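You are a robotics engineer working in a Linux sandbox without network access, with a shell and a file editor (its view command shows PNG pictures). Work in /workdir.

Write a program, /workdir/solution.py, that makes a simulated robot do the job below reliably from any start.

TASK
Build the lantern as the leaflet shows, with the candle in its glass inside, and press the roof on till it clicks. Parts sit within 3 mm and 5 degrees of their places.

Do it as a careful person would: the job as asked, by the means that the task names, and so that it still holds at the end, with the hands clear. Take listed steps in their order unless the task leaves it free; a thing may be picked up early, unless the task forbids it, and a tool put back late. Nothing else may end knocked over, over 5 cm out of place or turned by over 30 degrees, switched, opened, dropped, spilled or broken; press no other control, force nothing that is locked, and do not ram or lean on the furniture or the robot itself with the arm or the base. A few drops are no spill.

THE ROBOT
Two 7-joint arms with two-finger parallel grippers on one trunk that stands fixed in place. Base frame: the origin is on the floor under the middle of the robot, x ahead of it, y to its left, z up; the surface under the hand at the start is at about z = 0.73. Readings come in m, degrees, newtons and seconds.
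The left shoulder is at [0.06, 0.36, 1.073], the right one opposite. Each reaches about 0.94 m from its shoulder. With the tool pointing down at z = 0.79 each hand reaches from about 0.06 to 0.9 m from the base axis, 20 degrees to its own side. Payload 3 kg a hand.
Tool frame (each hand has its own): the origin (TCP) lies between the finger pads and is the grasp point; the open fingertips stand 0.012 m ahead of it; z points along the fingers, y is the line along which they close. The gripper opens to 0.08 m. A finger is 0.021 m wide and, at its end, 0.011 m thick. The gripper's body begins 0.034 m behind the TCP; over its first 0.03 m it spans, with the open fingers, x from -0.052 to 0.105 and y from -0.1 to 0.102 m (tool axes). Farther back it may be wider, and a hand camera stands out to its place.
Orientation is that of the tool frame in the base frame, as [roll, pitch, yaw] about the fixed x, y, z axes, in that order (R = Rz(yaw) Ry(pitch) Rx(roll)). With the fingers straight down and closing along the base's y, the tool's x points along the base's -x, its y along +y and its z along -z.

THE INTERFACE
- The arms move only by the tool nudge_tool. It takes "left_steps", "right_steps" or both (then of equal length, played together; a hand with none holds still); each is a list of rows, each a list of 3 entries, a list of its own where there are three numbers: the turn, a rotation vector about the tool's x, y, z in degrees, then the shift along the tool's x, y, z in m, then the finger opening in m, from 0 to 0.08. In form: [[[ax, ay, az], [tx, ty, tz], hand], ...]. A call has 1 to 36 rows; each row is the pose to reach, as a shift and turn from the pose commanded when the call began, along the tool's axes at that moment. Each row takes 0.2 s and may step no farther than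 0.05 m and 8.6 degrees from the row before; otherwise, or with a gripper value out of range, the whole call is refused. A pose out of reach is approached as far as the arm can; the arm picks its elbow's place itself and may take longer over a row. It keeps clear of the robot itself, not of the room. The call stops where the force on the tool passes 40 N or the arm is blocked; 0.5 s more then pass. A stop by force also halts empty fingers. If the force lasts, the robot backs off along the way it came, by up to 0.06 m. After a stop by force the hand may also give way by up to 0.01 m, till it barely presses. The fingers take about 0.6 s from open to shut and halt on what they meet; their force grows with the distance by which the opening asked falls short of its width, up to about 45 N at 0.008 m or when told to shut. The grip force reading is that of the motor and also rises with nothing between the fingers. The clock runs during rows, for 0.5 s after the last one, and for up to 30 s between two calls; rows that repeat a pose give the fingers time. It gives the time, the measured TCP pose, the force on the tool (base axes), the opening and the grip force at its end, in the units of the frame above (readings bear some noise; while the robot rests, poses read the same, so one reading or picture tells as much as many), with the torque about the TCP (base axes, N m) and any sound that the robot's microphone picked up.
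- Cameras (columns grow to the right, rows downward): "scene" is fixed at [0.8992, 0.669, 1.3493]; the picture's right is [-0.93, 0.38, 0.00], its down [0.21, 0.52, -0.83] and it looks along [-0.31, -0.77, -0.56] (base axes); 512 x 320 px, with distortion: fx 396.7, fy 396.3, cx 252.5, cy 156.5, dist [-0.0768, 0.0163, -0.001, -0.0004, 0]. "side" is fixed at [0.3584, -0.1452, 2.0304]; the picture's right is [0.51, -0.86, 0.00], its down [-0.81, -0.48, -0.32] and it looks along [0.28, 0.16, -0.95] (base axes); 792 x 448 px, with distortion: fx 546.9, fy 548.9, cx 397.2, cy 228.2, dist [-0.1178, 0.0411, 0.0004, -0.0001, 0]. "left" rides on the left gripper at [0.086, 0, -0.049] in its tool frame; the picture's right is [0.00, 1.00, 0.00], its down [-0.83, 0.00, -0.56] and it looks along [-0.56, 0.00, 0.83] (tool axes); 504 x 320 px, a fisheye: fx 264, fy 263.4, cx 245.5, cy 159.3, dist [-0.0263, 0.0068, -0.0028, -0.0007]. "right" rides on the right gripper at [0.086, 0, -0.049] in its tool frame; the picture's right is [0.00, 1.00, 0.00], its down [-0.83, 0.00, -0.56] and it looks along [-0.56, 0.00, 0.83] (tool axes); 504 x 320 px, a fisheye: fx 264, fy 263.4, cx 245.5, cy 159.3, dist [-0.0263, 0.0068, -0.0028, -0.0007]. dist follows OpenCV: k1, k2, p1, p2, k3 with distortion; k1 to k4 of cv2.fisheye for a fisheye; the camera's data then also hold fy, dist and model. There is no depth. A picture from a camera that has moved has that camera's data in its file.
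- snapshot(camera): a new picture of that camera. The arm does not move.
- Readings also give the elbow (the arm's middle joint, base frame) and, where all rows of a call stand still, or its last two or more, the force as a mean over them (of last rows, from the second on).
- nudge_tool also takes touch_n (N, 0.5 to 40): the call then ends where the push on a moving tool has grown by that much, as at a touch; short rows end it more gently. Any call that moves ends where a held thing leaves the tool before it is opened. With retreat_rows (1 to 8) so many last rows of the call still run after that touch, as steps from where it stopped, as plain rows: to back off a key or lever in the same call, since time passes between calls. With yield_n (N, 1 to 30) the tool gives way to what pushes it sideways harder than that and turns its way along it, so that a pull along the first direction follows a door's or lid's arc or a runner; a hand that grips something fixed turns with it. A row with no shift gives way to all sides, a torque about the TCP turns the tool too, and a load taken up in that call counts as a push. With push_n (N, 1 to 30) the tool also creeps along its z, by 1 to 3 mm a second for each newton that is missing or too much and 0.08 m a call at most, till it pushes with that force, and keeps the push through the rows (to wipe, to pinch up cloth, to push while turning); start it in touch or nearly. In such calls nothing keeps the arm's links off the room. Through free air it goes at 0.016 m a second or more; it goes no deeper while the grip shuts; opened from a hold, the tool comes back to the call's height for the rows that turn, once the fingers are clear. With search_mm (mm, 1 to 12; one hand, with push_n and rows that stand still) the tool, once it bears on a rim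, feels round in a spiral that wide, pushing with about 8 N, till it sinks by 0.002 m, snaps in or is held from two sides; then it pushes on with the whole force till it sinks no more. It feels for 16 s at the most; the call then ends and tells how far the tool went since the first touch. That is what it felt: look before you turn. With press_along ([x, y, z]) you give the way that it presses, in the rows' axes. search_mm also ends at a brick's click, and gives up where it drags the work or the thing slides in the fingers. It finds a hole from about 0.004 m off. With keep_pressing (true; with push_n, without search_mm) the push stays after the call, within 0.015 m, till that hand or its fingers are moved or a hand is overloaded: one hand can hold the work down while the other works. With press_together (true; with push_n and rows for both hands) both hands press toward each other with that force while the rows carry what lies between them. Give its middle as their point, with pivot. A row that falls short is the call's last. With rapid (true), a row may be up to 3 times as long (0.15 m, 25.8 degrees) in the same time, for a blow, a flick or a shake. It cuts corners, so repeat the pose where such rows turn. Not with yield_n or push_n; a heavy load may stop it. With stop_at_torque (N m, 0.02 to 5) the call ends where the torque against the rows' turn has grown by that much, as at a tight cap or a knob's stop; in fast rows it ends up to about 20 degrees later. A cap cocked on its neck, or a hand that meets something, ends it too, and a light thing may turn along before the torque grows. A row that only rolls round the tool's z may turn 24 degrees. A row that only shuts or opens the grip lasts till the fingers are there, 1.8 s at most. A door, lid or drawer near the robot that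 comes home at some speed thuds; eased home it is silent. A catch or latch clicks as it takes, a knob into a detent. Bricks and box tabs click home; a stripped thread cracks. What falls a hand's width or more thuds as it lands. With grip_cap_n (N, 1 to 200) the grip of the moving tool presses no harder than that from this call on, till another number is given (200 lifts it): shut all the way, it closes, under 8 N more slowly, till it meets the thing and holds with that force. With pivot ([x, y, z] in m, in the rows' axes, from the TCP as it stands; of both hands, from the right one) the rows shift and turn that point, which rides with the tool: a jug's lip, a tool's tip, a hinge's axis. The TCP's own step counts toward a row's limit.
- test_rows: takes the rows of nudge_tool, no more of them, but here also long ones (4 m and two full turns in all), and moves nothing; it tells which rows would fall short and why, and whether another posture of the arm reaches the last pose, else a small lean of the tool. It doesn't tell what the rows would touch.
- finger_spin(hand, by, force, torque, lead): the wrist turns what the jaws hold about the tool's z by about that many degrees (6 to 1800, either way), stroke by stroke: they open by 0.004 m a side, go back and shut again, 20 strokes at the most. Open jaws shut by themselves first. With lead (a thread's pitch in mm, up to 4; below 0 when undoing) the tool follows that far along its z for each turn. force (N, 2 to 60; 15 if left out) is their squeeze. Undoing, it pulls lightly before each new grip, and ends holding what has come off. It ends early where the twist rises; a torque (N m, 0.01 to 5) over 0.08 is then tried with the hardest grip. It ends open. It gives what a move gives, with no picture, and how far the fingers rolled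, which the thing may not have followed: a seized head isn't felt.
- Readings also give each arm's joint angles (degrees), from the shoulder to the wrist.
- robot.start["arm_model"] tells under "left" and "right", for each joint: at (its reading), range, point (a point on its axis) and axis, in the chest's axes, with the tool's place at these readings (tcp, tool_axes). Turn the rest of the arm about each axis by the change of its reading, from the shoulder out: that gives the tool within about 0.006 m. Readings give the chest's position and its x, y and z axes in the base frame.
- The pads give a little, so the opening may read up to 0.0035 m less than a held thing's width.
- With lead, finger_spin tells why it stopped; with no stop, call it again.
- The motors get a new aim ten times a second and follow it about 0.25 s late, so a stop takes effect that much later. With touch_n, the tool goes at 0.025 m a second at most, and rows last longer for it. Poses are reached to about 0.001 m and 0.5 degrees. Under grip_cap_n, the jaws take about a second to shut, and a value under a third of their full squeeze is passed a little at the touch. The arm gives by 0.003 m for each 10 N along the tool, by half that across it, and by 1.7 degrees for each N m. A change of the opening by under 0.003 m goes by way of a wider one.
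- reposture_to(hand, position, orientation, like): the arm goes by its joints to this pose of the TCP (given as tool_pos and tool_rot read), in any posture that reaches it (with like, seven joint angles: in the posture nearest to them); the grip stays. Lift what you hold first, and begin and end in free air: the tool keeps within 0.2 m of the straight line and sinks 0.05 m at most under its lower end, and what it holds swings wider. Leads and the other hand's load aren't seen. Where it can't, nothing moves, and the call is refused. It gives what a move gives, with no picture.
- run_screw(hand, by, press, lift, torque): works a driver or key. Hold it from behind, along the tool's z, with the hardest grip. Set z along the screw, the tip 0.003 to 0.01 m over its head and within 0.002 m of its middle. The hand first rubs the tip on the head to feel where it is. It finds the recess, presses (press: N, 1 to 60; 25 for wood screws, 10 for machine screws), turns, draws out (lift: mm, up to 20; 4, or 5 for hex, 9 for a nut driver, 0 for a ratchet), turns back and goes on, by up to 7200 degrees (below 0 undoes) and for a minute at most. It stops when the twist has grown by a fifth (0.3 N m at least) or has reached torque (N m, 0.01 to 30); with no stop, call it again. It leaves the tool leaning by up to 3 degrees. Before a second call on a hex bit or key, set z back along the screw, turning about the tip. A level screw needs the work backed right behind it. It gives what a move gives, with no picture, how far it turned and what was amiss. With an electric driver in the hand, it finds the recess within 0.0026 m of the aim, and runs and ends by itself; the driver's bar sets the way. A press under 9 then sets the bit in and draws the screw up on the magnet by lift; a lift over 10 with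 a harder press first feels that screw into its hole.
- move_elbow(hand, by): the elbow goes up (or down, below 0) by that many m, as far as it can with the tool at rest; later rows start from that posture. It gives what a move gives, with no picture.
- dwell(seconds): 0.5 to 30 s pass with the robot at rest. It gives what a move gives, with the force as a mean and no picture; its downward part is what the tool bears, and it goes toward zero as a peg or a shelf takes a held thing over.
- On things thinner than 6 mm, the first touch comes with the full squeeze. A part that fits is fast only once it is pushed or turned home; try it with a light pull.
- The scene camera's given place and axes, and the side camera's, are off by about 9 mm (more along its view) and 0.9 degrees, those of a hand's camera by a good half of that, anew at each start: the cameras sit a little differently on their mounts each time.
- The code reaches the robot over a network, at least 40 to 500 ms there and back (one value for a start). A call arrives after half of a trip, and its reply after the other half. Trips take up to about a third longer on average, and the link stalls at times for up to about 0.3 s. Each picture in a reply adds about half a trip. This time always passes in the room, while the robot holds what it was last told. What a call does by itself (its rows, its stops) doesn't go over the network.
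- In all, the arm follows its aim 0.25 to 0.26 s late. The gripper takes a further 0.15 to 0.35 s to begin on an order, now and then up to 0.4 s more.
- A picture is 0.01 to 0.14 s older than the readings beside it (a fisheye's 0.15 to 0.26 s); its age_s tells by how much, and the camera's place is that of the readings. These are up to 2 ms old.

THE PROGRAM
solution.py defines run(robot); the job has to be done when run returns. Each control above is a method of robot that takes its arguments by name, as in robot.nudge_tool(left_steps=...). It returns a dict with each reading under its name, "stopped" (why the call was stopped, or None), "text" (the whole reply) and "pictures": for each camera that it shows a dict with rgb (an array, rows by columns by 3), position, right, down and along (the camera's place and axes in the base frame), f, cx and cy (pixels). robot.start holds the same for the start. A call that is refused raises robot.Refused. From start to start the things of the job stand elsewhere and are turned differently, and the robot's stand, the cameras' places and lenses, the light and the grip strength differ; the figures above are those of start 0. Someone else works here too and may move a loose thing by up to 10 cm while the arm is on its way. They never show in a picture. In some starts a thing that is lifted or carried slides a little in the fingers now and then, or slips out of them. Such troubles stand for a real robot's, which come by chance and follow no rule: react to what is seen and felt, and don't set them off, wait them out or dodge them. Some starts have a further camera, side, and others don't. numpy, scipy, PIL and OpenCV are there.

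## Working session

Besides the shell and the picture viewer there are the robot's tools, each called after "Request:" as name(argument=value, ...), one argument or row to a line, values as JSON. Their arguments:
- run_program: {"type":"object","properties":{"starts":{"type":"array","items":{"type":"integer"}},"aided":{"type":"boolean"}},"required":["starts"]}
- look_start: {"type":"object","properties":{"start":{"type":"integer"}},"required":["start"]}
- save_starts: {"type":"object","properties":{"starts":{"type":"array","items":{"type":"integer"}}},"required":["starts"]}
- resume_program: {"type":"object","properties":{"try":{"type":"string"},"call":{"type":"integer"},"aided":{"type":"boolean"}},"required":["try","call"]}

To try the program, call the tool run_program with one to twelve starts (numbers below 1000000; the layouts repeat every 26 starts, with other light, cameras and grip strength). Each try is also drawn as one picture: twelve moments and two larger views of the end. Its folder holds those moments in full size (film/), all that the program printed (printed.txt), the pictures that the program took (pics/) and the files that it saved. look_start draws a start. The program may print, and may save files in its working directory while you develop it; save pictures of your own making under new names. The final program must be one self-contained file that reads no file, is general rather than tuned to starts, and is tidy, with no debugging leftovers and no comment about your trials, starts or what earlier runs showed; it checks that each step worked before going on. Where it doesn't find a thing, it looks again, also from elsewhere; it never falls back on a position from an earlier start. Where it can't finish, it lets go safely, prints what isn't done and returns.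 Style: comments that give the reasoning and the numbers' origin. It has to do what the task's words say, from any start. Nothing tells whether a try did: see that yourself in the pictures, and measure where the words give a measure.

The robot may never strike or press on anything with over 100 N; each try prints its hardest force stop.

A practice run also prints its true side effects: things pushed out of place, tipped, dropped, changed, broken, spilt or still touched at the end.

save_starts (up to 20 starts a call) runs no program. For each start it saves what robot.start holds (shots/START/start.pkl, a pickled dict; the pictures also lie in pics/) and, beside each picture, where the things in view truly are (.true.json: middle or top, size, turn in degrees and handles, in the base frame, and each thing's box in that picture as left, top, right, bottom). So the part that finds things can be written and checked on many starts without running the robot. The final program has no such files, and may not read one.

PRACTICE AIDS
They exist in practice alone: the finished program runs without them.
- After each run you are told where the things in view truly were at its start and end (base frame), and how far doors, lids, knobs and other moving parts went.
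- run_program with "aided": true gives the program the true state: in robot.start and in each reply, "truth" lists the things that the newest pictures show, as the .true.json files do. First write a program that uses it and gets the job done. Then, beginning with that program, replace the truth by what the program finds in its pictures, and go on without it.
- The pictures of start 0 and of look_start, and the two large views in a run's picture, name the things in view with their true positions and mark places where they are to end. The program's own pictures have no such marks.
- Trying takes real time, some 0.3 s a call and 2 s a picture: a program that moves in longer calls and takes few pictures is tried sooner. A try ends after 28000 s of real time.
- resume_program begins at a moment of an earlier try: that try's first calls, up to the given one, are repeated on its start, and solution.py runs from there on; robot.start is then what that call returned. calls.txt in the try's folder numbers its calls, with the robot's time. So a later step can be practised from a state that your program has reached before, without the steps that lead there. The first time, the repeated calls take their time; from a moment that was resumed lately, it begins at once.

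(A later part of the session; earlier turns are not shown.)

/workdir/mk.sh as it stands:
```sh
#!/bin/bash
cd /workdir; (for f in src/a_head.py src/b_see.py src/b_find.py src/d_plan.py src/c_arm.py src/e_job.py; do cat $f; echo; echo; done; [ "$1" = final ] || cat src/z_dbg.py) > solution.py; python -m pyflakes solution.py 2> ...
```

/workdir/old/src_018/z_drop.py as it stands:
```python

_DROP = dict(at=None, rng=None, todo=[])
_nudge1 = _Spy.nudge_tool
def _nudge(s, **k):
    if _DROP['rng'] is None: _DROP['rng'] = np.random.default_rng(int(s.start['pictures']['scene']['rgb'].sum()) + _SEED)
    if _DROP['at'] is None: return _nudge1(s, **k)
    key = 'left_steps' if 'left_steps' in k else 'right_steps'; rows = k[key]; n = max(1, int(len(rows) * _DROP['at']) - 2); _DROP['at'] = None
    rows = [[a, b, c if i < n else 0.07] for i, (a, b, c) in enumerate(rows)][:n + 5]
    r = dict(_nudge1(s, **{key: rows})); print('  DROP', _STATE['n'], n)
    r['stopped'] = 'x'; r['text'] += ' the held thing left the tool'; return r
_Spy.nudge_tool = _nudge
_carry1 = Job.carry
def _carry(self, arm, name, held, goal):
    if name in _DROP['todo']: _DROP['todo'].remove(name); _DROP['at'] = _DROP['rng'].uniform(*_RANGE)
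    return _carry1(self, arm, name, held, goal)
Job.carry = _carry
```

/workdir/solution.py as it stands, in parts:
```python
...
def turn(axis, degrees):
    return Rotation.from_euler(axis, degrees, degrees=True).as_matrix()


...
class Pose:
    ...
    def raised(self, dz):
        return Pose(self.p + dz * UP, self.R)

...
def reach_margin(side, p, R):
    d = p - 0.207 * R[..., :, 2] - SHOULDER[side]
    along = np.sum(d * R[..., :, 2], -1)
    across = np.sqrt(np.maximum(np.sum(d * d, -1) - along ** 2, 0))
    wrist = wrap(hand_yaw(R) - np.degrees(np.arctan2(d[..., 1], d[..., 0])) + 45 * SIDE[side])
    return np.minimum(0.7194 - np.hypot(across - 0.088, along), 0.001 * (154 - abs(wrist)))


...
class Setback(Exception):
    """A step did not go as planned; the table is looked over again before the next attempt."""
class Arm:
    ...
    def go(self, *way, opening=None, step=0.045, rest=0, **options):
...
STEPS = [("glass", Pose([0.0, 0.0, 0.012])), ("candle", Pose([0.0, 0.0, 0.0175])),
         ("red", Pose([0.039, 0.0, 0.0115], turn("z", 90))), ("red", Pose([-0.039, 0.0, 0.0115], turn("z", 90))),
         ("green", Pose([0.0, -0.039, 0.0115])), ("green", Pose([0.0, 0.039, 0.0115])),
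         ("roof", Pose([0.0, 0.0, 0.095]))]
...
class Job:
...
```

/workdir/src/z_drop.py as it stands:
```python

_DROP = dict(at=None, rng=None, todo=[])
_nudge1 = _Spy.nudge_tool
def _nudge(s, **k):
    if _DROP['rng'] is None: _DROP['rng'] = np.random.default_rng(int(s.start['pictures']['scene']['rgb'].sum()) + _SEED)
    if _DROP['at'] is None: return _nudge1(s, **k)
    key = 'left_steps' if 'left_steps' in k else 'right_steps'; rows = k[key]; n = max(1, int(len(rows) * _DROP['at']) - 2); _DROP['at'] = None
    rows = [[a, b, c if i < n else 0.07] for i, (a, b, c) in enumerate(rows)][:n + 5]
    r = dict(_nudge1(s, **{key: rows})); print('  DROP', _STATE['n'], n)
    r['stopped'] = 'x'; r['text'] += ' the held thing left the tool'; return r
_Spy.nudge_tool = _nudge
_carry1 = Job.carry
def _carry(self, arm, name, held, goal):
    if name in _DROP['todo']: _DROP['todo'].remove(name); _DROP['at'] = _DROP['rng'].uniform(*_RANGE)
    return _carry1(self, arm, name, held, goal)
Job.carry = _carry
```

Request:
run_program(
  starts=[0,3,4,10,12,13],
  aided=true,
)

```text
start 0: the program ran to its end; ended at 689 s after 411 calls; force stops 0; side effects: none; picture: runs/019_start0/film.png
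truly, at the start (base frame, m): amber votive glass middle [0.796, 0.071, 0.759], turned -148.0 degrees; striped votive candle middle [0.611, -0.236, 0.77], turned 78.0 degrees; lantern pane middle [0.715, 0.267, 0.783], turned 0.0 degrees; lantern pane middle [0.715, 0.167, 0.783], turned 0.0 degrees; lantern pane middle [0.715, 0.217, 0.783], turned 0.0 degrees; lantern pane middle [0.715, 0.117, 0.783], turned 0.0 degrees; lantern roof middle [0.827, -0.123, 0.77], turned -173.0 degrees; lantern frame middle [0.68, -0.02, 0.79], turned -90.0 degrees; lantern board middle [0.735, -0.02, 0.743], turned -90.0 degrees
truly, at the end (base frame, m): amber votive glass middle [0.68, -0.02, 0.771], turned -136.0 degrees; lantern pane middle [0.719, -0.021, 0.795], turned -89.0 degrees; lantern pane middle [0.681, -0.061, 0.795], turned 0.0 degrees; lantern pane middle [0.642, -0.022, 0.795], turned -90.0 degrees; lantern pane middle [0.68, 0.018, 0.795], turned 1.0 degrees; lantern roof middle [0.68, -0.021, 0.865], turned -179.0 degrees
  DROP 64 2
  @ 64 Looking again: the part has slipped from the left hand
  @ 127 Looking again: the candle is no longer where it was
  ! 165 heard: thud
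  DROP 165 10
  @ 165 Looking again: the part has slipped from the right hand
The lantern is built and its roof has clicked on.
t 689.0 cpu 73

start 3: the program ran to its end; ended at 624 s after 386 calls; force stops 0; side effects: none; picture: runs/019_start3/film.png
truly, at the start (base frame, m): amber votive glass middle [0.592, -0.158, 0.759], turned -54.0 degrees; striped votive candle middle [0.794, -0.093, 0.77], turned 70.0 degrees; lantern pane middle [0.715, 0.267, 0.783], turned 0.0 degrees; lantern pane middle [0.715, 0.167, 0.783], turned 0.0 degrees; lantern pane middle [0.715, 0.217, 0.783], turned 0.0 degrees; lantern pane middle [0.715, 0.117, 0.783], turned 0.0 degrees; lantern roof middle [0.728, -0.258, 0.77], turned -112.0 degrees; lantern frame middle [0.68, -0.02, 0.79], turned -90.0 degrees; lantern board middle [0.735, -0.02, 0.743], turned -90.0 degrees
truly, at the end (base frame, m): amber votive glass middle [0.68, -0.02, 0.771], turned -64.0 degrees; striped votive candle middle [0.679, -0.021, 0.787], turned 64.0 degrees; lantern pane middle [0.718, -0.021, 0.795], turned -90.0 degrees; lantern pane middle [0.68, -0.059, 0.795], turned 0.0 degrees; lantern pane middle [0.641, -0.019, 0.795], turned -90.0 degrees; lantern pane middle [0.68, 0.019, 0.795], turned 0.0 degrees; lantern roof middle [0.68, -0.02, 0.865], turned -90.0 degrees
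  DROP 65 2
  @ 65 Looking again: the part has slipped from the left hand
  DROP 137 2
  @ 137 Looking again: the part has slipped from the right hand
The lantern is built and its roof has clicked on.
t 623.9 cpu 67

start 4: the program ran to its end; ended at 693 s after 380 calls; force stops 0; side effects: none; picture: runs/019_start4/film.png
truly, at the start (base frame, m): amber votive glass middle [0.721, -0.271, 0.759], turned -109.0 degrees; striped votive candle middle [0.647, -0.31, 0.77], turned -146.0 degrees; lantern pane middle [0.765, 0.217, 0.783], turned 0.0 degrees; lantern pane middle [0.765, 0.117, 0.783], turned 0.0 degrees; lantern pane middle [0.765, 0.167, 0.783], turned 0.0 degrees; lantern pane middle [0.765, 0.067, 0.783], turned 0.0 degrees; lantern roof middle [0.854, -0.294, 0.77], turned 149.0 degrees; lantern frame middle [0.73, -0.07, 0.79], turned -90.0 degrees; lantern board middle [0.785, -0.07, 0.743], turned -90.0 degrees
truly, at the end (base frame, m): amber votive glass middle [0.731, -0.07, 0.771], turned -109.0 degrees; striped votive candle middle [0.731, -0.07, 0.787], turned -146.0 degrees; lantern pane middle [0.768, -0.07, 0.795], turned -90.0 degrees; lantern pane middle [0.73, -0.109, 0.795], turned 0.0 degrees; lantern pane middle [0.69, -0.071, 0.795], turned -90.0 degrees; lantern pane middle [0.73, -0.031, 0.795], turned 0.0 degrees; lantern roof middle [0.73, -0.07, 0.865], turned -180.0 degrees
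  ! 61 heard: thud
  DROP 61 6
  @ 61 Looking again: the part has slipped from the right hand
  DROP 137 1
  @ 137 Looking again: the part has slipped from the right hand
The lantern is built and its roof has clicked on.
t 693.1 cpu 68

start 10: the program ran to its end; ended at 643 s after 395 calls; force stops 0; side effects: none; picture: runs/019_start10/film.png
truly, at the start (base frame, m): amber votive glass middle [0.769, -0.098, 0.759], turned 176.0 degrees; striped votive candle middle [0.617, -0.246, 0.77], turned 70.0 degrees; lantern pane middle [0.715, 0.267, 0.783], turned 0.0 degrees; lantern pane middle [0.715, 0.167, 0.783], turned 0.0 degrees; lantern pane middle [0.715, 0.217, 0.783], turned 0.0 degrees; lantern pane middle [0.715, 0.117, 0.783], turned 0.0 degrees; lantern roof middle [0.826, -0.261, 0.77], turned -125.0 degrees; lantern frame middle [0.68, -0.02, 0.79], turned -90.0 degrees; lantern board middle [0.735, -0.02, 0.743], turned -90.0 degrees
truly, at the end (base frame, m): amber votive glass middle [0.681, -0.02, 0.771], turned -164.0 degrees; lantern pane middle [0.719, -0.02, 0.795], turned -90.0 degrees; lantern pane middle [0.68, -0.058, 0.795], turned 0.0 degrees; lantern pane middle [0.641, -0.02, 0.795], turned -90.0 degrees; lantern pane middle [0.68, 0.02, 0.795], turned 0.0 degrees; lantern roof middle [0.68, -0.02, 0.865], turned -90.0 degrees
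  DROP 66 2
  @ 66 Looking again: the part has slipped from the right hand
  ! 148 heard: thud
  DROP 148 8
  @ 148 Looking again: the part has slipped from the right hand
The lantern is built and its roof has clicked on.
t 643.0 cpu 68

start 12: the program ran to its end; ended at 724 s after 398 calls; force stops 0; side effects: none; picture: runs/019_start12/film.png
truly, at the start (base frame, m): amber votive glass middle [0.695, -0.131, 0.759], turned 139.0 degrees; striped votive candle middle [0.801, -0.089, 0.77], turned -134.0 degrees; lantern pane middle [0.715, 0.267, 0.783], turned 0.0 degrees; lantern pane middle [0.715, 0.167, 0.783], turned 0.0 degrees; lantern pane middle [0.715, 0.217, 0.783], turned 0.0 degrees; lantern pane middle [0.715, 0.117, 0.783], turned 0.0 degrees; lantern roof middle [0.803, -0.266, 0.77], turned -110.0 degrees; lantern frame middle [0.68, -0.02, 0.79], turned -90.0 degrees; lantern board middle [0.735, -0.02, 0.743], turned -90.0 degrees
truly, at the end (base frame, m): amber votive glass middle [0.68, -0.019, 0.771], turned -158.0 degrees; striped votive candle middle [0.68, -0.019, 0.787], turned -140.0 degrees; lantern pane middle [0.719, -0.02, 0.795], turned -90.0 degrees; lantern pane middle [0.679, -0.059, 0.795], turned 0.0 degrees; lantern pane middle [0.641, -0.019, 0.795], turned -90.0 degrees; lantern pane middle [0.68, 0.019, 0.795], turned 0.0 degrees; lantern roof middle [0.68, -0.02, 0.865], turned -90.0 degrees
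  ! 67 heard: thud
  DROP 67 11
  @ 67 Looking again: the part has slipped from the right hand
  > 107 set_aside glass[688.4,-94.8,761.5]y24.6t89.7 right s7.6 pick y90 l30 put y-70 [685.0,-125.0,739.0]y0.0t0.0
  DROP 161 3
  @ 161 Looking again: the part has slipped from the right hand
The lantern is built and its roof has clicked on.
t 723.5 cpu 109

start 13: the program ran to its end; ended at 856 s after 406 calls; force stops 0; side effects: lantern candle on the floor; picture: runs/019_start13/film.png
truly, at the start (base frame, m): amber votive glass middle [0.634, -0.218, 0.759], turned 18.0 degrees; striped votive candle middle [0.592, -0.028, 0.77], turned -121.0 degrees; lantern pane middle [0.715, 0.317, 0.783], turned 0.0 degrees; lantern pane middle [0.715, 0.217, 0.783], turned 0.0 degrees; lantern pane middle [0.715, 0.267, 0.783], turned 0.0 degrees; lantern pane middle [0.715, 0.167, 0.783], turned 0.0 degrees; lantern roof middle [0.778, -0.254, 0.77], turned -91.0 degrees; lantern frame middle [0.68, 0.03, 0.79], turned -90.0 degrees; lantern board middle [0.735, 0.03, 0.743], turned -90.0 degrees
truly, at the end (base frame, m): amber votive glass middle [0.68, 0.03, 0.771], turned 17.0 degrees; striped votive candle middle [0.434, -0.026, 0.017], turned -86.0 degrees; lantern pane middle [0.715, 0.317, 0.783], turned 0.0 degrees; lantern pane middle [0.715, 0.217, 0.783], turned 0.0 degrees; lantern pane middle [0.715, 0.267, 0.783], turned 0.0 degrees; lantern pane middle [0.715, 0.167, 0.783], turned 0.0 degrees; lantern roof middle [0.778, -0.254, 0.77], turned -91.0 degrees
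  ! 62 heard: thud
  DROP 62 5
  @ 62 Looking again: the part has slipped from the right hand
  ! 137 heard: thud, thud
  DROP 137 9
  @ 137 Looking again: the part has slipped from the left hand
  @ 177 Looking again: the candle is not to be seen
  @ 215 Looking again: the candle is not to be seen
  @ 253 Looking again: the candle is not to be seen
  @ 291 Looking again: the candle is not to be seen
  @ 329 Looking again: the candle is not to be seen
  @ 367 Looking again: the candle is not to be seen
  @ 405 Looking again: the candle is not to be seen
Not in place: candle, red pane, red pane, green pane, green pane, roof
t 856.3 cpu 234
```

```bash
cd /workdir && for s in 0 10 12 13; do echo "--- $s"; grep -o "candle\[[^ ]*" runs/019_start$s/trace.txt | tail -7 | tr '\n' ' '; echo; done; sed -n '/== add_part.*candle/,$p' runs/019_start13/trace.txt | cut -c1-210 | head -30; grep -n "SETBACK" -B6 runs/019_start0/trace.txt | cut -c1-220 | sed -n 8,16p
```

```text
--- 0
candle[680,-19,904]y78t0 candle[679,-18,837]y78t0 candle[681,-20,835]y78t0 candle[680,-19,835]y78t1 candle[679,-20,835]y78t0 candle[680,-20,787]y78t0 candle[680,-21,787]y78t0 
--- 10
candle[637,-176,770]y71t0 candle[637.4,-175.9,739.0]y-0.1t0.0 candle[637,-176,792]y71t0 candle[680,-20,902]y41t0 candle[681,-20,903]y41t0 candle[680,-20,835]y41t0 candle[681,-21,787]y41t0 
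--- 12
candle[680,-20,902]y-140t0 candle[680,-20,901]y-140t0 candle[680,-19,901]y-140t0 candle[680,-19,835]y-140t0 candle[681,-20,834]y-140t0 candle[680,-20,787]y-140t0 candle[680,-19,787]y-140t0 
--- 13
candle[592,-28,770]y-121t0 candle[591.9,-27.8,739.0]y-0.5t0.0 candle[591,-28,792]y-121t0 candle[434,-26,17]y-86t90 
== add_part 231.3 candle 
== insert 231.3 candle[591.9,-27.8,739.0]y-0.5t0.0 left s11.5 pick y-156 l0 put y-0 [679.9,30.2,756.5]y-0.0t0.0 
      124 r 236.9 [ 498.9 -419.9 1000.9] F [-0.3, -0.2, -0.1] w 0.0542 0.0  
      125 l 242.6 [591.7 -28.5 840.9] F [-0.5, 0.8, 0.3] w 0.048 0.0  
      126 l 243.9 [591.5 -28.2 840.9] F [-0.8, -0.3, 0.2] w 0.048 0.2  
    shot 30 left 
   fit candle 1 (3, 3, 0.1, 0.01, 0.01, 3) [591.9,-27.8,739.0]y-0.5t0.0 -> [592.4,-27.6,739.0]y-0.5t0.0 q0.85 err [ 0.4  0.4 -0.5] 0.0s
== grip 243.9  candle   
      128 l 246.2 [591.9 -28.  813.3] F [-0.3, -0.3, 0.3] w 0.048 0.1  
      129 l 247.3 [592.4 -27.7 813.1] F [-0.2, 0.2, 0.2] w 0.048 0.0  
      130 l 249.2 [593.  -27.5 790.8] F [-0.3, -0.5, 0.3] w 0.048 0.1  
      131 l 250.3 [593.1 -27.3 790.7] F [0.8, 0.0, -0.3] w 0.048 0.0  
      132 l 251.5 [592.1 -28.  790.7] F [0.1, -0.5, -0.3] w 0.048 0.1  
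      133 l 252.6 [592.6 -27.  791.7] F [0.3, 1.0, -0.2] w 0.048 0.0  
      134 l 253.8 [592.1 -27.4 790.6] F [-0.3, -0.1, -0.5] w 0.048 0.1  
      135 l 255.7 [592.3 -27.3 790.6] F [0.7, 0.9, -0.3] w 0.0323 40.7  
      136 l 257.2 [592.1 -27.9 812.7] F [-0.1, 0.7, -0.6] w 0.0323 41.0  candle[591,-28,792]y-121t0
      137 l 260.8 [627.2  -4.9 924.2] F [-0.8, 0.2, -0.4] w 0.0695 0.0 ['heard: thud, thud'] candle[434,-26,17]y-86t90
SETBACK the part has slipped from the left hand
== let_go 260.8
== release 260.8 
      138 l 262.3 [627.1  -4.9 924.2] F [-0.2, 0.4, 0.7] w 0.0793 0.1  
      139 l 263.9 [627.5  -4.8 974.7] F [0.5, 0.7, -0.3] w 0.0793 0.0  
== survey 263.9 1
      140 l 267.4 [ 613.8  431.8 1016.8] F [-0.1, 0.6, -0.6] w 0.0793 0.1  
      141 l 268.7 [ 613.8  431.6 1016.7] F [-0.5, 0.0, -0.3] w 0.0793 0.0  
    shot 31 left 
      143 l 271.3 [ 733.3  300.7 1016. ] F [-0.3, -0.6, -0.7] w 0.0793 0.1  
      144 l 272.6 [ 733.5  300.8 1016.7] F [1.2, 0.5, 0.8] w 0.0793 0.1  
    shot 32 left 
--
192-== insert 219.3 candle[610.4,-235.6,739.0]y0.3t0.0 right s15.0 pick y0 l0 put y-0 [680.0,-20.1,756.5]y-0.0t0.0 
193-      124 l 224.7 [499.6 419.2 999.5] F [-0.2, 0.4, 0.6] w 0.0539 0.1  
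194-      125 r 228.0 [ 609.3 -236.4  841.7] F [0.3, -0.8, 0.1] w 0.0477 0.1  candle[609,-296,770]y78t0
195-      126 r 229.3 [ 609.2 -236.9  842. ] F [-0.1, 0.1, 0.1] w 0.0477 0.0  candle[608,-329,770]y77t0
196-    shot 30 right 
197-   fit candle 1 (3, 3, 0.1, 0.01, 0.01, 3) [610.4,-235.6,739.0]y0.3t0.0 -> [610.3,-235.5,739.0]y0.3t0.0 q0.00 err [ 2.3 93.5 -0.5] 0.1s
198:SETBACK the candle is no longer where it was
--
```

View /workdir/runs/019_start10/film.png

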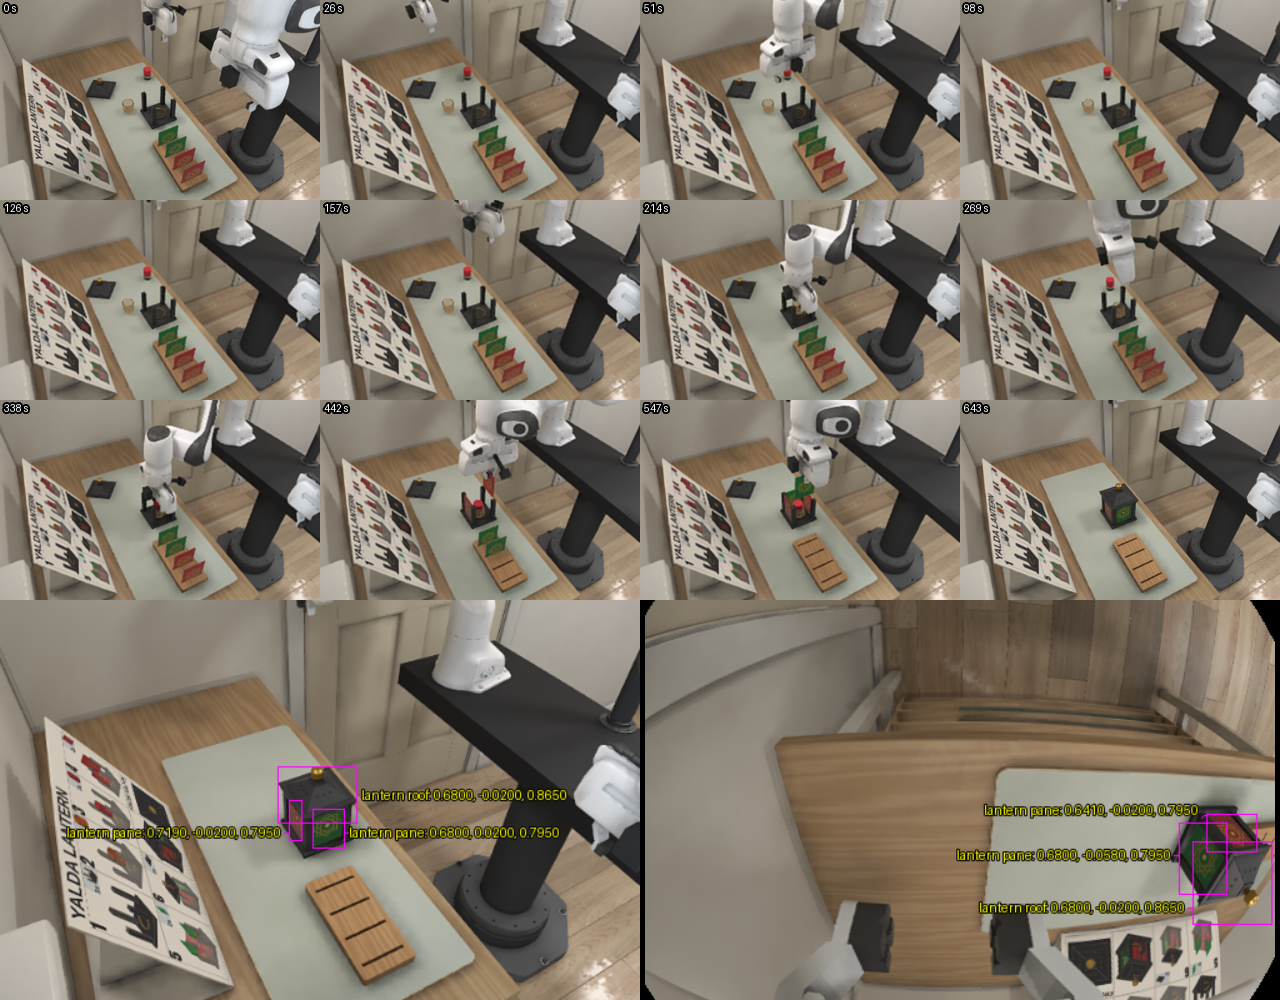

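```bash
cd /workdir && ./mk.sh && cat src/z_drop.py >> solution.py && cat >> solution.py <<'E'
_SEED, _RANGE = 2, (0.15, 0.8)
_init2 = Job.__init__
def _i2(self, robot):
    _init2(self, robot)
    self._tip = True
Job.__init__ = _i2
_carry2 = Job.carry
def _c2(self, arm, name, held, goal):
    if name == 'candle' and self._tip:
        self._tip = False
        base = arm.aim
        for sgn in (1, -1):
            q = Pose(base.p + [0, 0, 0.0], base.R @ turn('y', 50 * sgn))
            if reach_margin(arm.side, q.p, q.R) > 0.01 and (q.R[2, 0] > 0): break
        arm.go(q, step=0.01)
        arm.go(opening=0.07, rest=3); arm.load = None; arm.opening = 0.07
        arm.go(arm.aim.raised(0.08))
        raise Setback('tipped')
    return _carry2(self, arm, name, held, goal)
Job.carry = _c2
STEPS[:] = STEPS[:4]
_DROP['todo'] = ['red']
E
```

```text
1082 solution.py
```

Request:
run_program(
  starts=[0,3,4,10,12,14,15,17],
  aided=true,
)

```text
start 0: the program ran to its end; ended at 517 s after 274 calls; force stops 0; side effects: none; picture: runs/020_start0/film.png
truly, at the start (base frame, m): amber votive glass middle [0.796, 0.071, 0.759], turned -148.0 degrees; striped votive candle middle [0.611, -0.236, 0.77], turned 78.0 degrees; lantern pane middle [0.715, 0.267, 0.783], turned 0.0 degrees; lantern pane middle [0.715, 0.167, 0.783], turned 0.0 degrees; lantern pane middle [0.715, 0.217, 0.783], turned 0.0 degrees; lantern pane middle [0.715, 0.117, 0.783], turned 0.0 degrees; lantern roof middle [0.827, -0.123, 0.77], turned -173.0 degrees; lantern frame middle [0.68, -0.02, 0.79], turned -90.0 degrees; lantern board middle [0.735, -0.02, 0.743], turned -90.0 degrees
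truly, at the end (base frame, m): amber votive glass middle [0.681, -0.02, 0.771], turned -150.0 degrees; striped votive candle middle [0.681, -0.02, 0.787], turned -118.0 degrees; lantern pane middle [0.715, 0.267, 0.783], turned 0.0 degrees; lantern pane middle [0.715, 0.167, 0.783], turned 0.0 degrees; lantern pane middle [0.715, 0.214, 0.783], turned 0.0 degrees; lantern pane middle [0.715, 0.117, 0.783], turned 0.0 degrees; lantern roof middle [0.827, -0.123, 0.77], turned -173.0 degrees; lantern frame middle [0.68, -0.02, 0.79], turned -90.0 degrees; lantern board middle [0.735, -0.02, 0.743], turned -90.0 degrees
t hand): the arm was blocked (forearm on something outside); the commanded pose is now t
  @ 266 Looking again: the right arm ran into something
  ! 267 the right forearm leant on something, up to 69 N
  ! 267 hardest press of base, trunk or arm so far: 43 N
  ! 267 stopped in row 3 (right hand): the arm was blocked (forearm on something outside); the commanded pose is now t
  @ 267 Looking again: the right arm ran into something
  ! 268 the right forearm leant on something, up to 63 N
  ! 268 hardest press of base, trunk or arm so far: 43 N
  ! 268 stopped in row 3 (right hand): the arm was blocked (forearm on something outside); the commanded pose is now t
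  @ 268 Looking again: the right arm ran into something
  ! 269 the right forearm leant on something, up to 64 N
  ! 269 hardest press of base, trunk or arm so far: 43 N
  ! 269 stopped in row 3 (right hand): the arm was blocked (forearm on something outside); the commanded pose is now t
  @ 269 Looking again: the right arm ran into something
  ! 270 the right forearm leant on something, up to 80 N
  ! 270 hardest press of base, trunk or arm so far: 43 N
  ! 270 stopped in row 3 (right hand): the arm was blocked (forearm on something outside); the commanded pose is now t
  @ 270 Looking again: the right arm ran into something
  ! 271 the right forearm leant on something, up to 75 N
  ! 271 hardest press of base, trunk or arm so far: 43 N
  ! 271 stopped in row 3 (right hand): the arm was blocked (forearm on something outside); the commanded pose is now t
  @ 271 Looking again: the right arm ran into something
  ! 272 the right forearm leant on something, up to 80 N
  ! 272 hardest press of base, trunk or arm so far: 43 N
  ! 272 stopped in row 3 (right hand): the arm was blocked (forearm on something outside); the commanded pose is now t
While standing down: the right arm ran into something
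  ! 273 the right forearm leant on something, up to 80 N
  ! 273 hardest press of base, trunk or arm so far: 43 N
  ! 273 stopped in row 3 (right hand): the arm was blocked (forearm on something outside); the commanded pose is now t
While standing down: the right arm ran into something
  ! 274 the right forearm leant on something, up to 79 N
  ! 274 hardest press of base, trunk or arm so far: 43 N
  ! 274 stopped in row 3 (right hand): the arm was blocked (forearm on something outside); the commanded pose is now t
While standing down: the right arm ran into something
Not in place: red pane, red pane
t 516.5 cpu 103

start 3: the program ran to its end; ended at 865 s after 437 calls; force stops 0; side effects: none; picture: runs/020_start3/film.png
truly, at the start (base frame, m): amber votive glass middle [0.592, -0.158, 0.759], turned -54.0 degrees; striped votive candle middle [0.794, -0.093, 0.77], turned 70.0 degrees; lantern pane middle [0.715, 0.267, 0.783], turned 0.0 degrees; lantern pane middle [0.715, 0.167, 0.783], turned 0.0 degrees; lantern pane middle [0.715, 0.217, 0.783], turned 0.0 degrees; lantern pane middle [0.715, 0.117, 0.783], turned 0.0 degrees; lantern roof middle [0.728, -0.258, 0.77], turned -112.0 degrees; lantern frame middle [0.68, -0.02, 0.79], turned -90.0 degrees; lantern board middle [0.735, -0.02, 0.743], turned -90.0 degrees
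truly, at the end (base frame, m): amber votive glass middle [0.676, -0.018, 0.771], turned -137.0 degrees; striped votive candle middle [0.795, -0.093, 0.756], turned 97.0 degrees; lantern pane middle [0.715, 0.267, 0.783], turned 0.0 degrees; lantern pane middle [0.715, 0.167, 0.783], turned 0.0 degrees; lantern pane middle [0.715, 0.217, 0.783], turned 0.0 degrees; lantern pane middle [0.715, 0.117, 0.783], turned 0.0 degrees; lantern roof middle [0.728, -0.258, 0.77], turned -112.0 degrees
  @ 54 Looking again: the glass is no longer where it was
  ! 93 stopped in row 3 (right hand): the held thing left the tool; the commanded pose is now the measured one
  @ 93 Looking again: the part has slipped from the right hand
  @ 170 Looking again: tipped
  @ 208 Looking again: no hand can get at the candle
  @ 246 Looking again: no hand can get at the candle
  @ 284 Looking again: no hand can get at the candle
  @ 322 Looking again: no hand can get at the candle
  @ 360 Looking again: no hand can get at the candle
  @ 398 Looking again: no hand can get at the candle
  @ 436 Looking again: no hand can get at the candle
Not in place: candle, red pane, red pane
t 865.1 cpu 263

start 4: the program ran to its end; ended at 1027 s after 475 calls; force stops 0; side effects: none; picture: runs/020_start4/film.png
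truly, at the start (base frame, m): amber votive glass middle [0.721, -0.271, 0.759], turned -109.0 degrees; striped votive candle middle [0.647, -0.31, 0.77], turned -146.0 degrees; lantern pane middle [0.765, 0.217, 0.783], turned 0.0 degrees; lantern pane middle [0.765, 0.117, 0.783], turned 0.0 degrees; lantern pane middle [0.765, 0.167, 0.783], turned 0.0 degrees; lantern pane middle [0.765, 0.067, 0.783], turned 0.0 degrees; lantern roof middle [0.854, -0.294, 0.77], turned 149.0 degrees; lantern frame middle [0.73, -0.07, 0.79], turned -90.0 degrees; lantern board middle [0.785, -0.07, 0.743], turned -90.0 degrees
truly, at the end (base frame, m): amber votive glass middle [0.73, -0.07, 0.771], turned -111.0 degrees; striped votive candle middle [0.73, -0.071, 0.787], turned -12.0 degrees; lantern pane middle [0.766, 0.187, 0.789], turned 0.0 degrees; lantern pane middle [0.765, 0.113, 0.783], turned 0.0 degrees; lantern pane middle [0.766, 0.161, 0.783], turned 0.0 degrees; lantern pane middle [0.765, 0.063, 0.783], turned 0.0 degrees; lantern roof middle [0.854, -0.295, 0.77], turned 149.0 degrees
  @ 96 Looking again: tipped
  > 134 set_aside candle[614.4,-309.4,756.2]y-144.6t89.9 right s4.0 pick y-179 l30 put y-50 [670.0,-305.0,739.0]y0.0t0.0
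  DROP 197 3
  @ 197 Looking again: the part has slipped from the left hand
  @ 254 Looking again: the fingers did not close on the red pane
  ! 255 left hand out of reach, approached as far as the arm can: row 1 (row 1: the arm can't take that pose from this
Looking again: the left arm fell short
  @ 296 Looking again: the red pane is no longer where it was
  @ 349 Looking again: the fingers did not close on the red pane
  @ 392 Looking again: the red pane is no longer where it was
  @ 433 Looking again: the red pane is no longer where it was
  @ 474 Looking again: the red pane is no longer where it was
Not in place: red pane, red pane
t 1027.2 cpu 229

start 10: the program ran to its end; ended at 508 s after 275 calls; force stops 0; side effects: none; picture: runs/020_start10/film.png
truly, at the start (base frame, m): amber votive glass middle [0.769, -0.098, 0.759], turned 176.0 degrees; striped votive candle middle [0.617, -0.246, 0.77], turned 70.0 degrees; lantern pane middle [0.715, 0.267, 0.783], turned 0.0 degrees; lantern pane middle [0.715, 0.167, 0.783], turned 0.0 degrees; lantern pane middle [0.715, 0.217, 0.783], turned 0.0 degrees; lantern pane middle [0.715, 0.117, 0.783], turned 0.0 degrees; lantern roof middle [0.826, -0.261, 0.77], turned -125.0 degrees; lantern frame middle [0.68, -0.02, 0.79], turned -90.0 degrees; lantern board middle [0.735, -0.02, 0.743], turned -90.0 degrees
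truly, at the end (base frame, m): amber votive glass middle [0.68, -0.02, 0.771], turned -165.0 degrees; striped votive candle middle [0.68, -0.02, 0.787], turned -121.0 degrees; lantern pane middle [0.715, 0.265, 0.783], turned 0.0 degrees; lantern pane middle [0.715, 0.165, 0.783], turned 0.0 degrees; lantern pane middle [0.715, 0.215, 0.783], turned 0.0 degrees; lantern pane middle [0.715, 0.115, 0.783], turned 0.0 degrees; lantern roof middle [0.826, -0.261, 0.77], turned -125.0 degrees; lantern frame middle [0.68, -0.02, 0.79], turned -90.0 degrees; lantern board middle [0.735, -0.02, 0.743], turned -90.0 degrees
t hand): the arm was blocked (forearm on something outside); the commanded pose is now t
  @ 267 Looking again: the right arm ran into something
  ! 268 the right forearm leant on something, up to 74 N
  ! 268 hardest press of base, trunk or arm so far: 40 N
  ! 268 stopped in row 3 (right hand): the arm was blocked (forearm on something outside); the commanded pose is now t
  @ 268 Looking again: the right arm ran into something
  ! 269 the right forearm leant on something, up to 77 N
  ! 269 hardest press of base, trunk or arm so far: 40 N
  ! 269 stopped in row 3 (right hand): the arm was blocked (forearm on something outside); the commanded pose is now t
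  @ 269 Looking again: the right arm ran into something
  ! 270 the right forearm leant on something, up to 68 N
  ! 270 hardest press of base, trunk or arm so far: 40 N
  ! 270 stopped in row 3 (right hand): the arm was blocked (forearm on something outside); the commanded pose is now t
  @ 270 Looking again: the right arm ran into something
  ! 271 the right forearm leant on something, up to 75 N
  ! 271 hardest press of base, trunk or arm so far: 40 N
  ! 271 stopped in row 3 (right hand): the arm was blocked (forearm on something outside); the commanded pose is now t
  @ 271 Looking again: the right arm ran into something
  ! 272 the right forearm leant on something, up to 86 N
  ! 272 hardest press of base, trunk or arm so far: 40 N
  ! 272 stopped in row 3 (right hand): the arm was blocked (forearm on something outside); the commanded pose is now t
  @ 272 Looking again: the right arm ran into something
  ! 273 the right forearm leant on something, up to 71 N
  ! 273 hardest press of base, trunk or arm so far: 40 N
  ! 273 stopped in row 3 (right hand): the arm was blocked (forearm on something outside); the commanded pose is now t
While standing down: the right arm ran into something
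  ! 274 the right forearm leant on something, up to 78 N
  ! 274 hardest press of base, trunk or arm so far: 41 N
  ! 274 stopped in row 3 (right hand): the arm was blocked (forearm on something outside); the commanded pose is now t
While standing down: the right arm ran into something
  ! 275 the right forearm leant on something, up to 70 N
  ! 275 hardest press of base, trunk or arm so far: 41 N
  ! 275 stopped in row 3 (right hand): the arm was blocked (forearm on something outside); the commanded pose is now t
While standing down: the right arm ran into something
Not in place: red pane, red pane
t 508.3 cpu 102

start 12: the program ran to its end; ended at 969 s after 429 calls; force stops 0; side effects: none; picture: runs/020_start12/film.png
truly, at the start (base frame, m): amber votive glass middle [0.695, -0.131, 0.759], turned 139.0 degrees; striped votive candle middle [0.801, -0.089, 0.77], turned -134.0 degrees; lantern pane middle [0.715, 0.267, 0.783], turned 0.0 degrees; lantern pane middle [0.715, 0.167, 0.783], turned 0.0 degrees; lantern pane middle [0.715, 0.217, 0.783], turned 0.0 degrees; lantern pane middle [0.715, 0.117, 0.783], turned 0.0 degrees; lantern roof middle [0.803, -0.266, 0.77], turned -110.0 degrees; lantern frame middle [0.68, -0.02, 0.79], turned -90.0 degrees; lantern board middle [0.735, -0.02, 0.743], turned -90.0 degrees
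truly, at the end (base frame, m): amber votive glass middle [0.643, 0.001, 0.771], turned 35.0 degrees; striped votive candle middle [0.801, -0.089, 0.756], turned -80.0 degrees; lantern pane middle [0.715, 0.265, 0.783], turned 0.0 degrees; lantern pane middle [0.715, 0.165, 0.783], turned 0.0 degrees; lantern pane middle [0.715, 0.215, 0.783], turned 0.0 degrees; lantern pane middle [0.715, 0.115, 0.783], turned 0.0 degrees; lantern roof middle [0.803, -0.266, 0.77], turned -110.0 degrees
  @ 96 Looking again: tipped
  > 134 slide_frame left s4.1 pick y-2 l0 put y-0 [-36.4,21.0,0.0]y0.0t0.0
  > 147 set_aside candle[831.4,-83.6,756.4]y132.9t89.6 right s1.8 pick y10 l32 put y-85 [805.0,-80.0,739.0]y0.0t0.0
  @ 159 Looking again: the hand met something on its way to the candle
  > 197 set_aside candle[831.4,-83.6,756.3]y109.3t89.2 right s-9.8 pick y10 l31 put y-80 [790.0,-110.0,739.0]y0.0t0.0
  @ 207 Looking again: the hand met something on its way to the candle
  > 245 set_aside candle[831.2,-83.5,756.7]y-8.5t89.5 right s-22.4 pick y11 l32 put y-80 [790.0,-110.0,739.0]y0.0t0.0
  @ 252 Looking again: the hand met something on its way to the candle
  > 290 set_aside candle[831.3,-83.7,756.3]y69.0t89.3 right s-33.8 pick y10 l31 put y-80 [790.0,-110.0,739.0]y0.0t0.0
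  @ 297 Looking again: the hand met something on its way to the candle
  @ 335 Looking again: no hand can get at the candle
  > 373 set_aside candle[831.4,-83.6,756.2]y-81.4t89.2 right s-45.5 pick y11 l31 put y-80 [790.0,-110.0,739.0]y0.0t0.0
  @ 379 Looking again: the hand met something on its way to the candle
  > 417 set_aside candle[831.3,-83.5,756.5]y63.6t89.4 right s-57.4 pick y11 l32 put y-80 [790.0,-110.0,739.0]y0.0t0.0
  @ 428 Looking again: the hand met something on its way to the candle
Not in place: candle, red pane, red pane
t 968.4 cpu 292

start 14: the program ran to its end; ended at 1010 s after 548 calls; force stops 0; side effects: lantern pane2 broken; picture: runs/020_start14/film.png
truly, at the start (base frame, m): amber votive glass middle [0.613, -0.382, 0.759], turned 53.0 degrees; striped votive candle middle [0.841, -0.229, 0.77], turned 109.0 degrees; lantern pane middle [0.715, 0.217, 0.783], turned 0.0 degrees; lantern pane middle [0.715, 0.117, 0.783], turned 0.0 degrees; lantern pane middle [0.715, 0.167, 0.783], turned 0.0 degrees; lantern pane middle [0.715, 0.067, 0.783], turned 0.0 degrees; lantern roof middle [0.802, -0.344, 0.77], turned -147.0 degrees; lantern frame middle [0.68, -0.07, 0.79], turned -90.0 degrees; lantern board middle [0.735, -0.07, 0.743], turned -90.0 degrees
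truly, at the end (base frame, m): amber votive glass middle [0.681, -0.069, 0.771], turned 49.0 degrees; striped votive candle middle [0.68, -0.07, 0.787], turned -92.0 degrees; lantern pane middle [0.719, -0.07, 0.795], turned -90.0 degrees; lantern pane middle [0.715, 0.117, 0.783], turned 0.0 degrees; lantern pane middle [12.413, 8.308, -60.001], turned 17.0 degrees; lantern pane middle [0.715, 0.062, 0.783], turned 0.0 degrees; lantern roof middle [0.802, -0.344, 0.77], turned -147.0 degrees
  @ 104 Looking again: tipped
  > 142 set_aside candle[869.4,-228.4,756.2]y-14.7t89.5 right s7.3 pick y1 l30 put y160 [850.0,-245.0,739.0]y0.0t0.0
  ! 211 heard: crash
  DROP 211 9
  @ 211 Looking again: the part has slipped from the left hand
  @ 282 Looking again: the red pane is not to be seen
  @ 319 Looking again: the red pane is not to be seen
  @ 357 Looking again: the red pane is not to be seen
  @ 395 Looking again: the red pane is not to be seen
  @ 433 Looking again: the red pane is not to be seen
  @ 471 Looking again: the red pane is not to be seen
  @ 509 Looking again: the red pane is not to be seen
  @ 547 Looking again: the red pane is not to be seen
Not in place: red pane
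t 1010.1 cpu 263

start 15: the program ran to its end; ended at 1155 s after 561 calls; force stops 0; side effects: none; picture: runs/020_start15/film.png
truly, at the start (base frame, m): amber votive glass middle [0.681, -0.246, 0.759], turned -45.0 degrees; striped votive candle middle [0.649, -0.358, 0.77], turned -43.0 degrees; lantern pane middle [0.715, 0.217, 0.783], turned 0.0 degrees; lantern pane middle [0.715, 0.117, 0.783], turned 0.0 degrees; lantern pane middle [0.715, 0.167, 0.783], turned 0.0 degrees; lantern pane middle [0.715, 0.067, 0.783], turned 0.0 degrees; lantern roof middle [0.839, -0.311, 0.77], turned -92.0 degrees; lantern frame middle [0.68, -0.07, 0.79], turned -90.0 degrees; lantern board middle [0.735, -0.07, 0.743], turned -90.0 degrees
truly, at the end (base frame, m): amber votive glass middle [0.655, -0.086, 0.771], turned -47.0 degrees; striped votive candle middle [0.655, -0.086, 0.787], turned 164.0 degrees; lantern pane middle [0.693, -0.087, 0.795], turned -91.0 degrees; lantern pane middle [0.715, 0.117, 0.783], turned 0.0 degrees; lantern pane middle [0.83, 0.049, 0.74], turned 154.0 degrees; lantern pane middle [0.715, 0.068, 0.783], turned 0.0 degrees; lantern roof middle [0.839, -0.311, 0.77], turned -92.0 degrees; lantern frame middle [0.654, -0.086, 0.79], turned -91.0 degrees
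  @ 107 Looking again: tipped
  > 145 set_aside candle[620.7,-359.6,756.3]y91.6t89.6 right s4.4 pick y-179 l30 put y30 [625.0,-365.0,739.0]y0.0t0.0
  DROP 210 11
  @ 210 Looking again: the part has slipped from the left hand
  > 272 slide_frame left s7.7 pick y-0 l0 put y-0 [-26.0,-15.0,0.0]y0.0t0.0
  @ 289 Looking again: the hand met something on its way to the red pane
  @ 327 Looking again: the hand met something on its way to the red pane
  @ 366 Looking again: the hand met something on its way to the red pane
  @ 408 Looking again: the hand met something on its way to the red pane
  @ 447 Looking again: the hand met something on its way to the red pane
  @ 485 Looking again: the hand met something on its way to the red pane
  @ 522 Looking again: the hand met something on its way to the red pane
  @ 560 Looking again: the hand met something on its way to the red pane
Not in place: red pane
t 1155.3 cpu 304

start 17: the program ran to its end; ended at 1230 s after 596 calls; force stops 3, the hardest at 48 N; side effects: none; picture: runs/020_start17/film.png
truly, at the start (base frame, m): amber votive glass middle [0.812, -0.258, 0.759], turned -131.0 degrees; striped votive candle middle [0.659, -0.305, 0.77], turned 141.0 degrees; lantern pane middle [0.715, 0.267, 0.783], turned 0.0 degrees; lantern pane middle [0.715, 0.167, 0.783], turned 0.0 degrees; lantern pane middle [0.715, 0.217, 0.783], turned 0.0 degrees; lantern pane middle [0.715, 0.117, 0.783], turned 0.0 degrees; lantern roof middle [0.819, -0.087, 0.77], turned 174.0 degrees; lantern frame middle [0.68, -0.02, 0.79], turned -90.0 degrees
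truly, at the end (base frame, m): amber votive glass middle [0.68, -0.019, 0.771], turned -132.0 degrees; striped votive candle middle [0.68, -0.02, 0.787], turned -63.0 degrees; lantern pane middle [0.719, -0.02, 0.795], turned -90.0 degrees; lantern pane middle [0.716, 0.165, 0.783], turned 1.0 degrees; lantern pane middle [0.699, 0.216, 0.758], turned -9.0 degrees; lantern pane middle [0.715, 0.117, 0.783], turned 0.0 degrees; lantern roof middle [0.819, -0.087, 0.77], turned 174.0 degrees
  ! 62 stopped in row 7 (right hand): the held thing left the tool; the commanded pose is now the measured one
  @ 62 Looking again: the part has slipped from the right hand
  @ 148 Looking again: tipped
  > 186 set_aside candle[628.2,-305.0,755.9]y99.1t89.1 right s5.6 pick y-179 l29 put y-25 [625.0,-305.0,739.0]y0.0t0.0
  DROP 254 7
  @ 254 Looking again: the part has slipped from the left hand
  @ 324 Looking again: the red pane is not to be seen
  @ 361 Looking again: the red pane is not to be seen
  @ 399 Looking again: the red pane is not to be seen
  ! 439 stopped in row 7 (left hand): the force on the tool passed its limit at 41 N (the readings are from after the 
  @ 439 Looking again: the left arm ran into something
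  @ 476 Looking again: the red pane is not to be seen
  @ 514 Looking again: the red pane is not to be seen
  ! 557 stopped in row 1 (left hand): the force on the tool passed its limit at 48 N (the readings are from after the 
  ! 558 stopped in row 3 (left hand): the force on the tool passed its limit at 45 N (the readings are from after the 
  @ 558 Looking again: the left arm ran into something
  @ 595 Looking again: the red pane is not to be seen
Not in place: red pane
t 1230.2 cpu 297
```

```bash
cd /workdir && head -20 runs/020_start0/printed.txt | cut -c1-200; n=$(grep -n "forearm" runs/020_start0/trace.txt | head -1 | cut -d: -f1); sed -n "$((n-14)),$((n+4))p" runs/020_start0/trace.txt | cut -c1-330; echo; head -12 runs/020_start10/printed.txt | cut -c1-200; ls runs/020_start0/film
```

```text
  @ 97 Looking again: tipped
  > 135 set_aside candle[654.3,-234.2,756.1]y-86.7t89.3 right s8.1 pick y2 l29 put y-40 [655.0,-230.0,739.0]y0.0t0.0
  @ 138 Looking again: the candle is no longer where it was
  > 176 set_aside candle[581.9,-237.4,756.7]y100.6t90.2 right s4.2 pick y-178 l30 put y-15 [610.0,-230.0,739.0]y0.0t0.0
  DROP 243 2
  @ 243 Looking again: the part has slipped from the left hand
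  ! 265 right hand out of reach, approached as far as the arm can: row 8 (row 8: joint 1 at its end (1 is at the shoul
  @ 265 Looking again: the right arm fell short
  ! 266 the right forearm leant on something, up to 93 N
  ! 266 hardest press of base, trunk or arm so far: 43 N
  ! 266 stopped in row 8 (right hand): the arm was blocked (forearm on something outside); the commanded pose is now t
  @ 266 Looking again: the right arm ran into something
  ! 267 the right forearm leant on something, up to 69 N
  ! 267 hardest press of base, trunk or arm so far: 43 N
  ! 267 stopped in row 3 (right hand): the arm was blocked (forearm on something outside); the commanded pose is now t
  @ 267 Looking again: the right arm ran into something
  ! 268 the right forearm leant on something, up to 63 N
  ! 268 hardest press of base, trunk or arm so far: 43 N
  ! 268 stopped in row 3 (right hand): the arm was blocked (forearm on something outside); the commanded pose is now t
  @ 268 Looking again: the right arm ran into something
      255 l 482.1 [ 611.1  130.3 1018. ] F [-0.3, -0.3, 0.9] w 0.08 0.0  
      256 l 483.4 [ 611.   130.4 1018.1] F [-1.1, 0.2, 0.5] w 0.08 0.1  
    shot 57 left 
      258 l 486.5 [ 497.3  418.6 1002. ] F [0.6, -0.3, -0.5] w 0.08 0.2  
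      259 r 488.9 [ 614.  -431.7 1016.9] F [0.0, -0.2, -0.1] w 0.0802 0.0  
      260 r 490.2 [ 614.1 -430.8 1016.9] F [-0.4, 0.0, 1.2] w 0.0802 0.0  
    shot 58 right 
      262 r 492.8 [ 733.8 -301.5 1014.9] F [0.1, 0.2, 0.0] w 0.0802 0.0  
      263 r 494.1 [ 733.7 -301.5 1015.1] F [-0.8, -0.6, -1.0] w 0.0802 0.0  
    shot 59 right 
      265 r 496.9 [ 716.9  -91.3 1017.3] F [0.2, -0.5, 0.3] w 0.0802 0.0 ['right hand out of reach, approached as far as the arm can: row 8 (row 8: joint 1 at its end (1 is at the shoulder); short by 0.031 m and 0.0 degrees)'] 
SETBACK the right arm fell short
== let_go 496.9
== survey 496.9 2
      266 r 500.2 [ 607.6 -237.2 1007.7] F [-0.4, 0.0, 0.9] w 0.0802 0.1 ['the right forearm leant on something, up to 93 N', 'hardest press of base, trunk or arm so far: 43 N', 'stopped in row 8 (right hand): the arm was blocked (forearm on something outside); the commanded pose is now the measured one'] 
SETBACK the right arm ran into something
== let_go 500.2
== survey 500.2 3
      267 r 502.2 [ 601.4 -230.5 1007.2] F [-0.3, 0.5, 0.0] w 0.0802 0.1 ['the right forearm leant on something, up to 69 N', 'hardest press of base, trunk or arm so far: 43 N', 'stopped in row 3 (right hand): the arm was blocked (forearm on something outside); the commanded pose is now the measured one'] 

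  @ 102 Looking again: tipped
  > 140 set_aside candle[660.6,-245.9,755.7]y-88.0t88.8 right s8.2 pick y0 l29 put y-40 [655.0,-245.0,739.0]y0.0t0.0
  @ 143 Looking again: the candle is no longer where it was
  > 181 set_aside candle[588.1,-246.3,756.7]y-143.3t90.3 right s3.9 pick y-179 l31 put y-15 [610.0,-245.0,739.0]y0.0t0.0
  DROP 244 3
  @ 244 Looking again: the part has slipped from the left hand
  ! 266 right hand out of reach, approached as far as the arm can: row 8 (row 8: joint 1 at its end (1 is at the shoul
  @ 266 Looking again: the right arm fell short
  ! 267 the right forearm leant on something, up to 85 N
  ! 267 hardest press of base, trunk or arm so far: 40 N
  ! 267 stopped in row 8 (right hand): the arm was blocked (forearm on something outside); the commanded pose is now t
  @ 267 Looking again: the right arm ran into something
00_0s.png
01_21s.png
02_44s.png
03_62s.png
04_105s.png
05_129s.png
06_166s.png
07_198s.png
08_280s.png
09_360s.png
10_450s.png
11_517s.png
```

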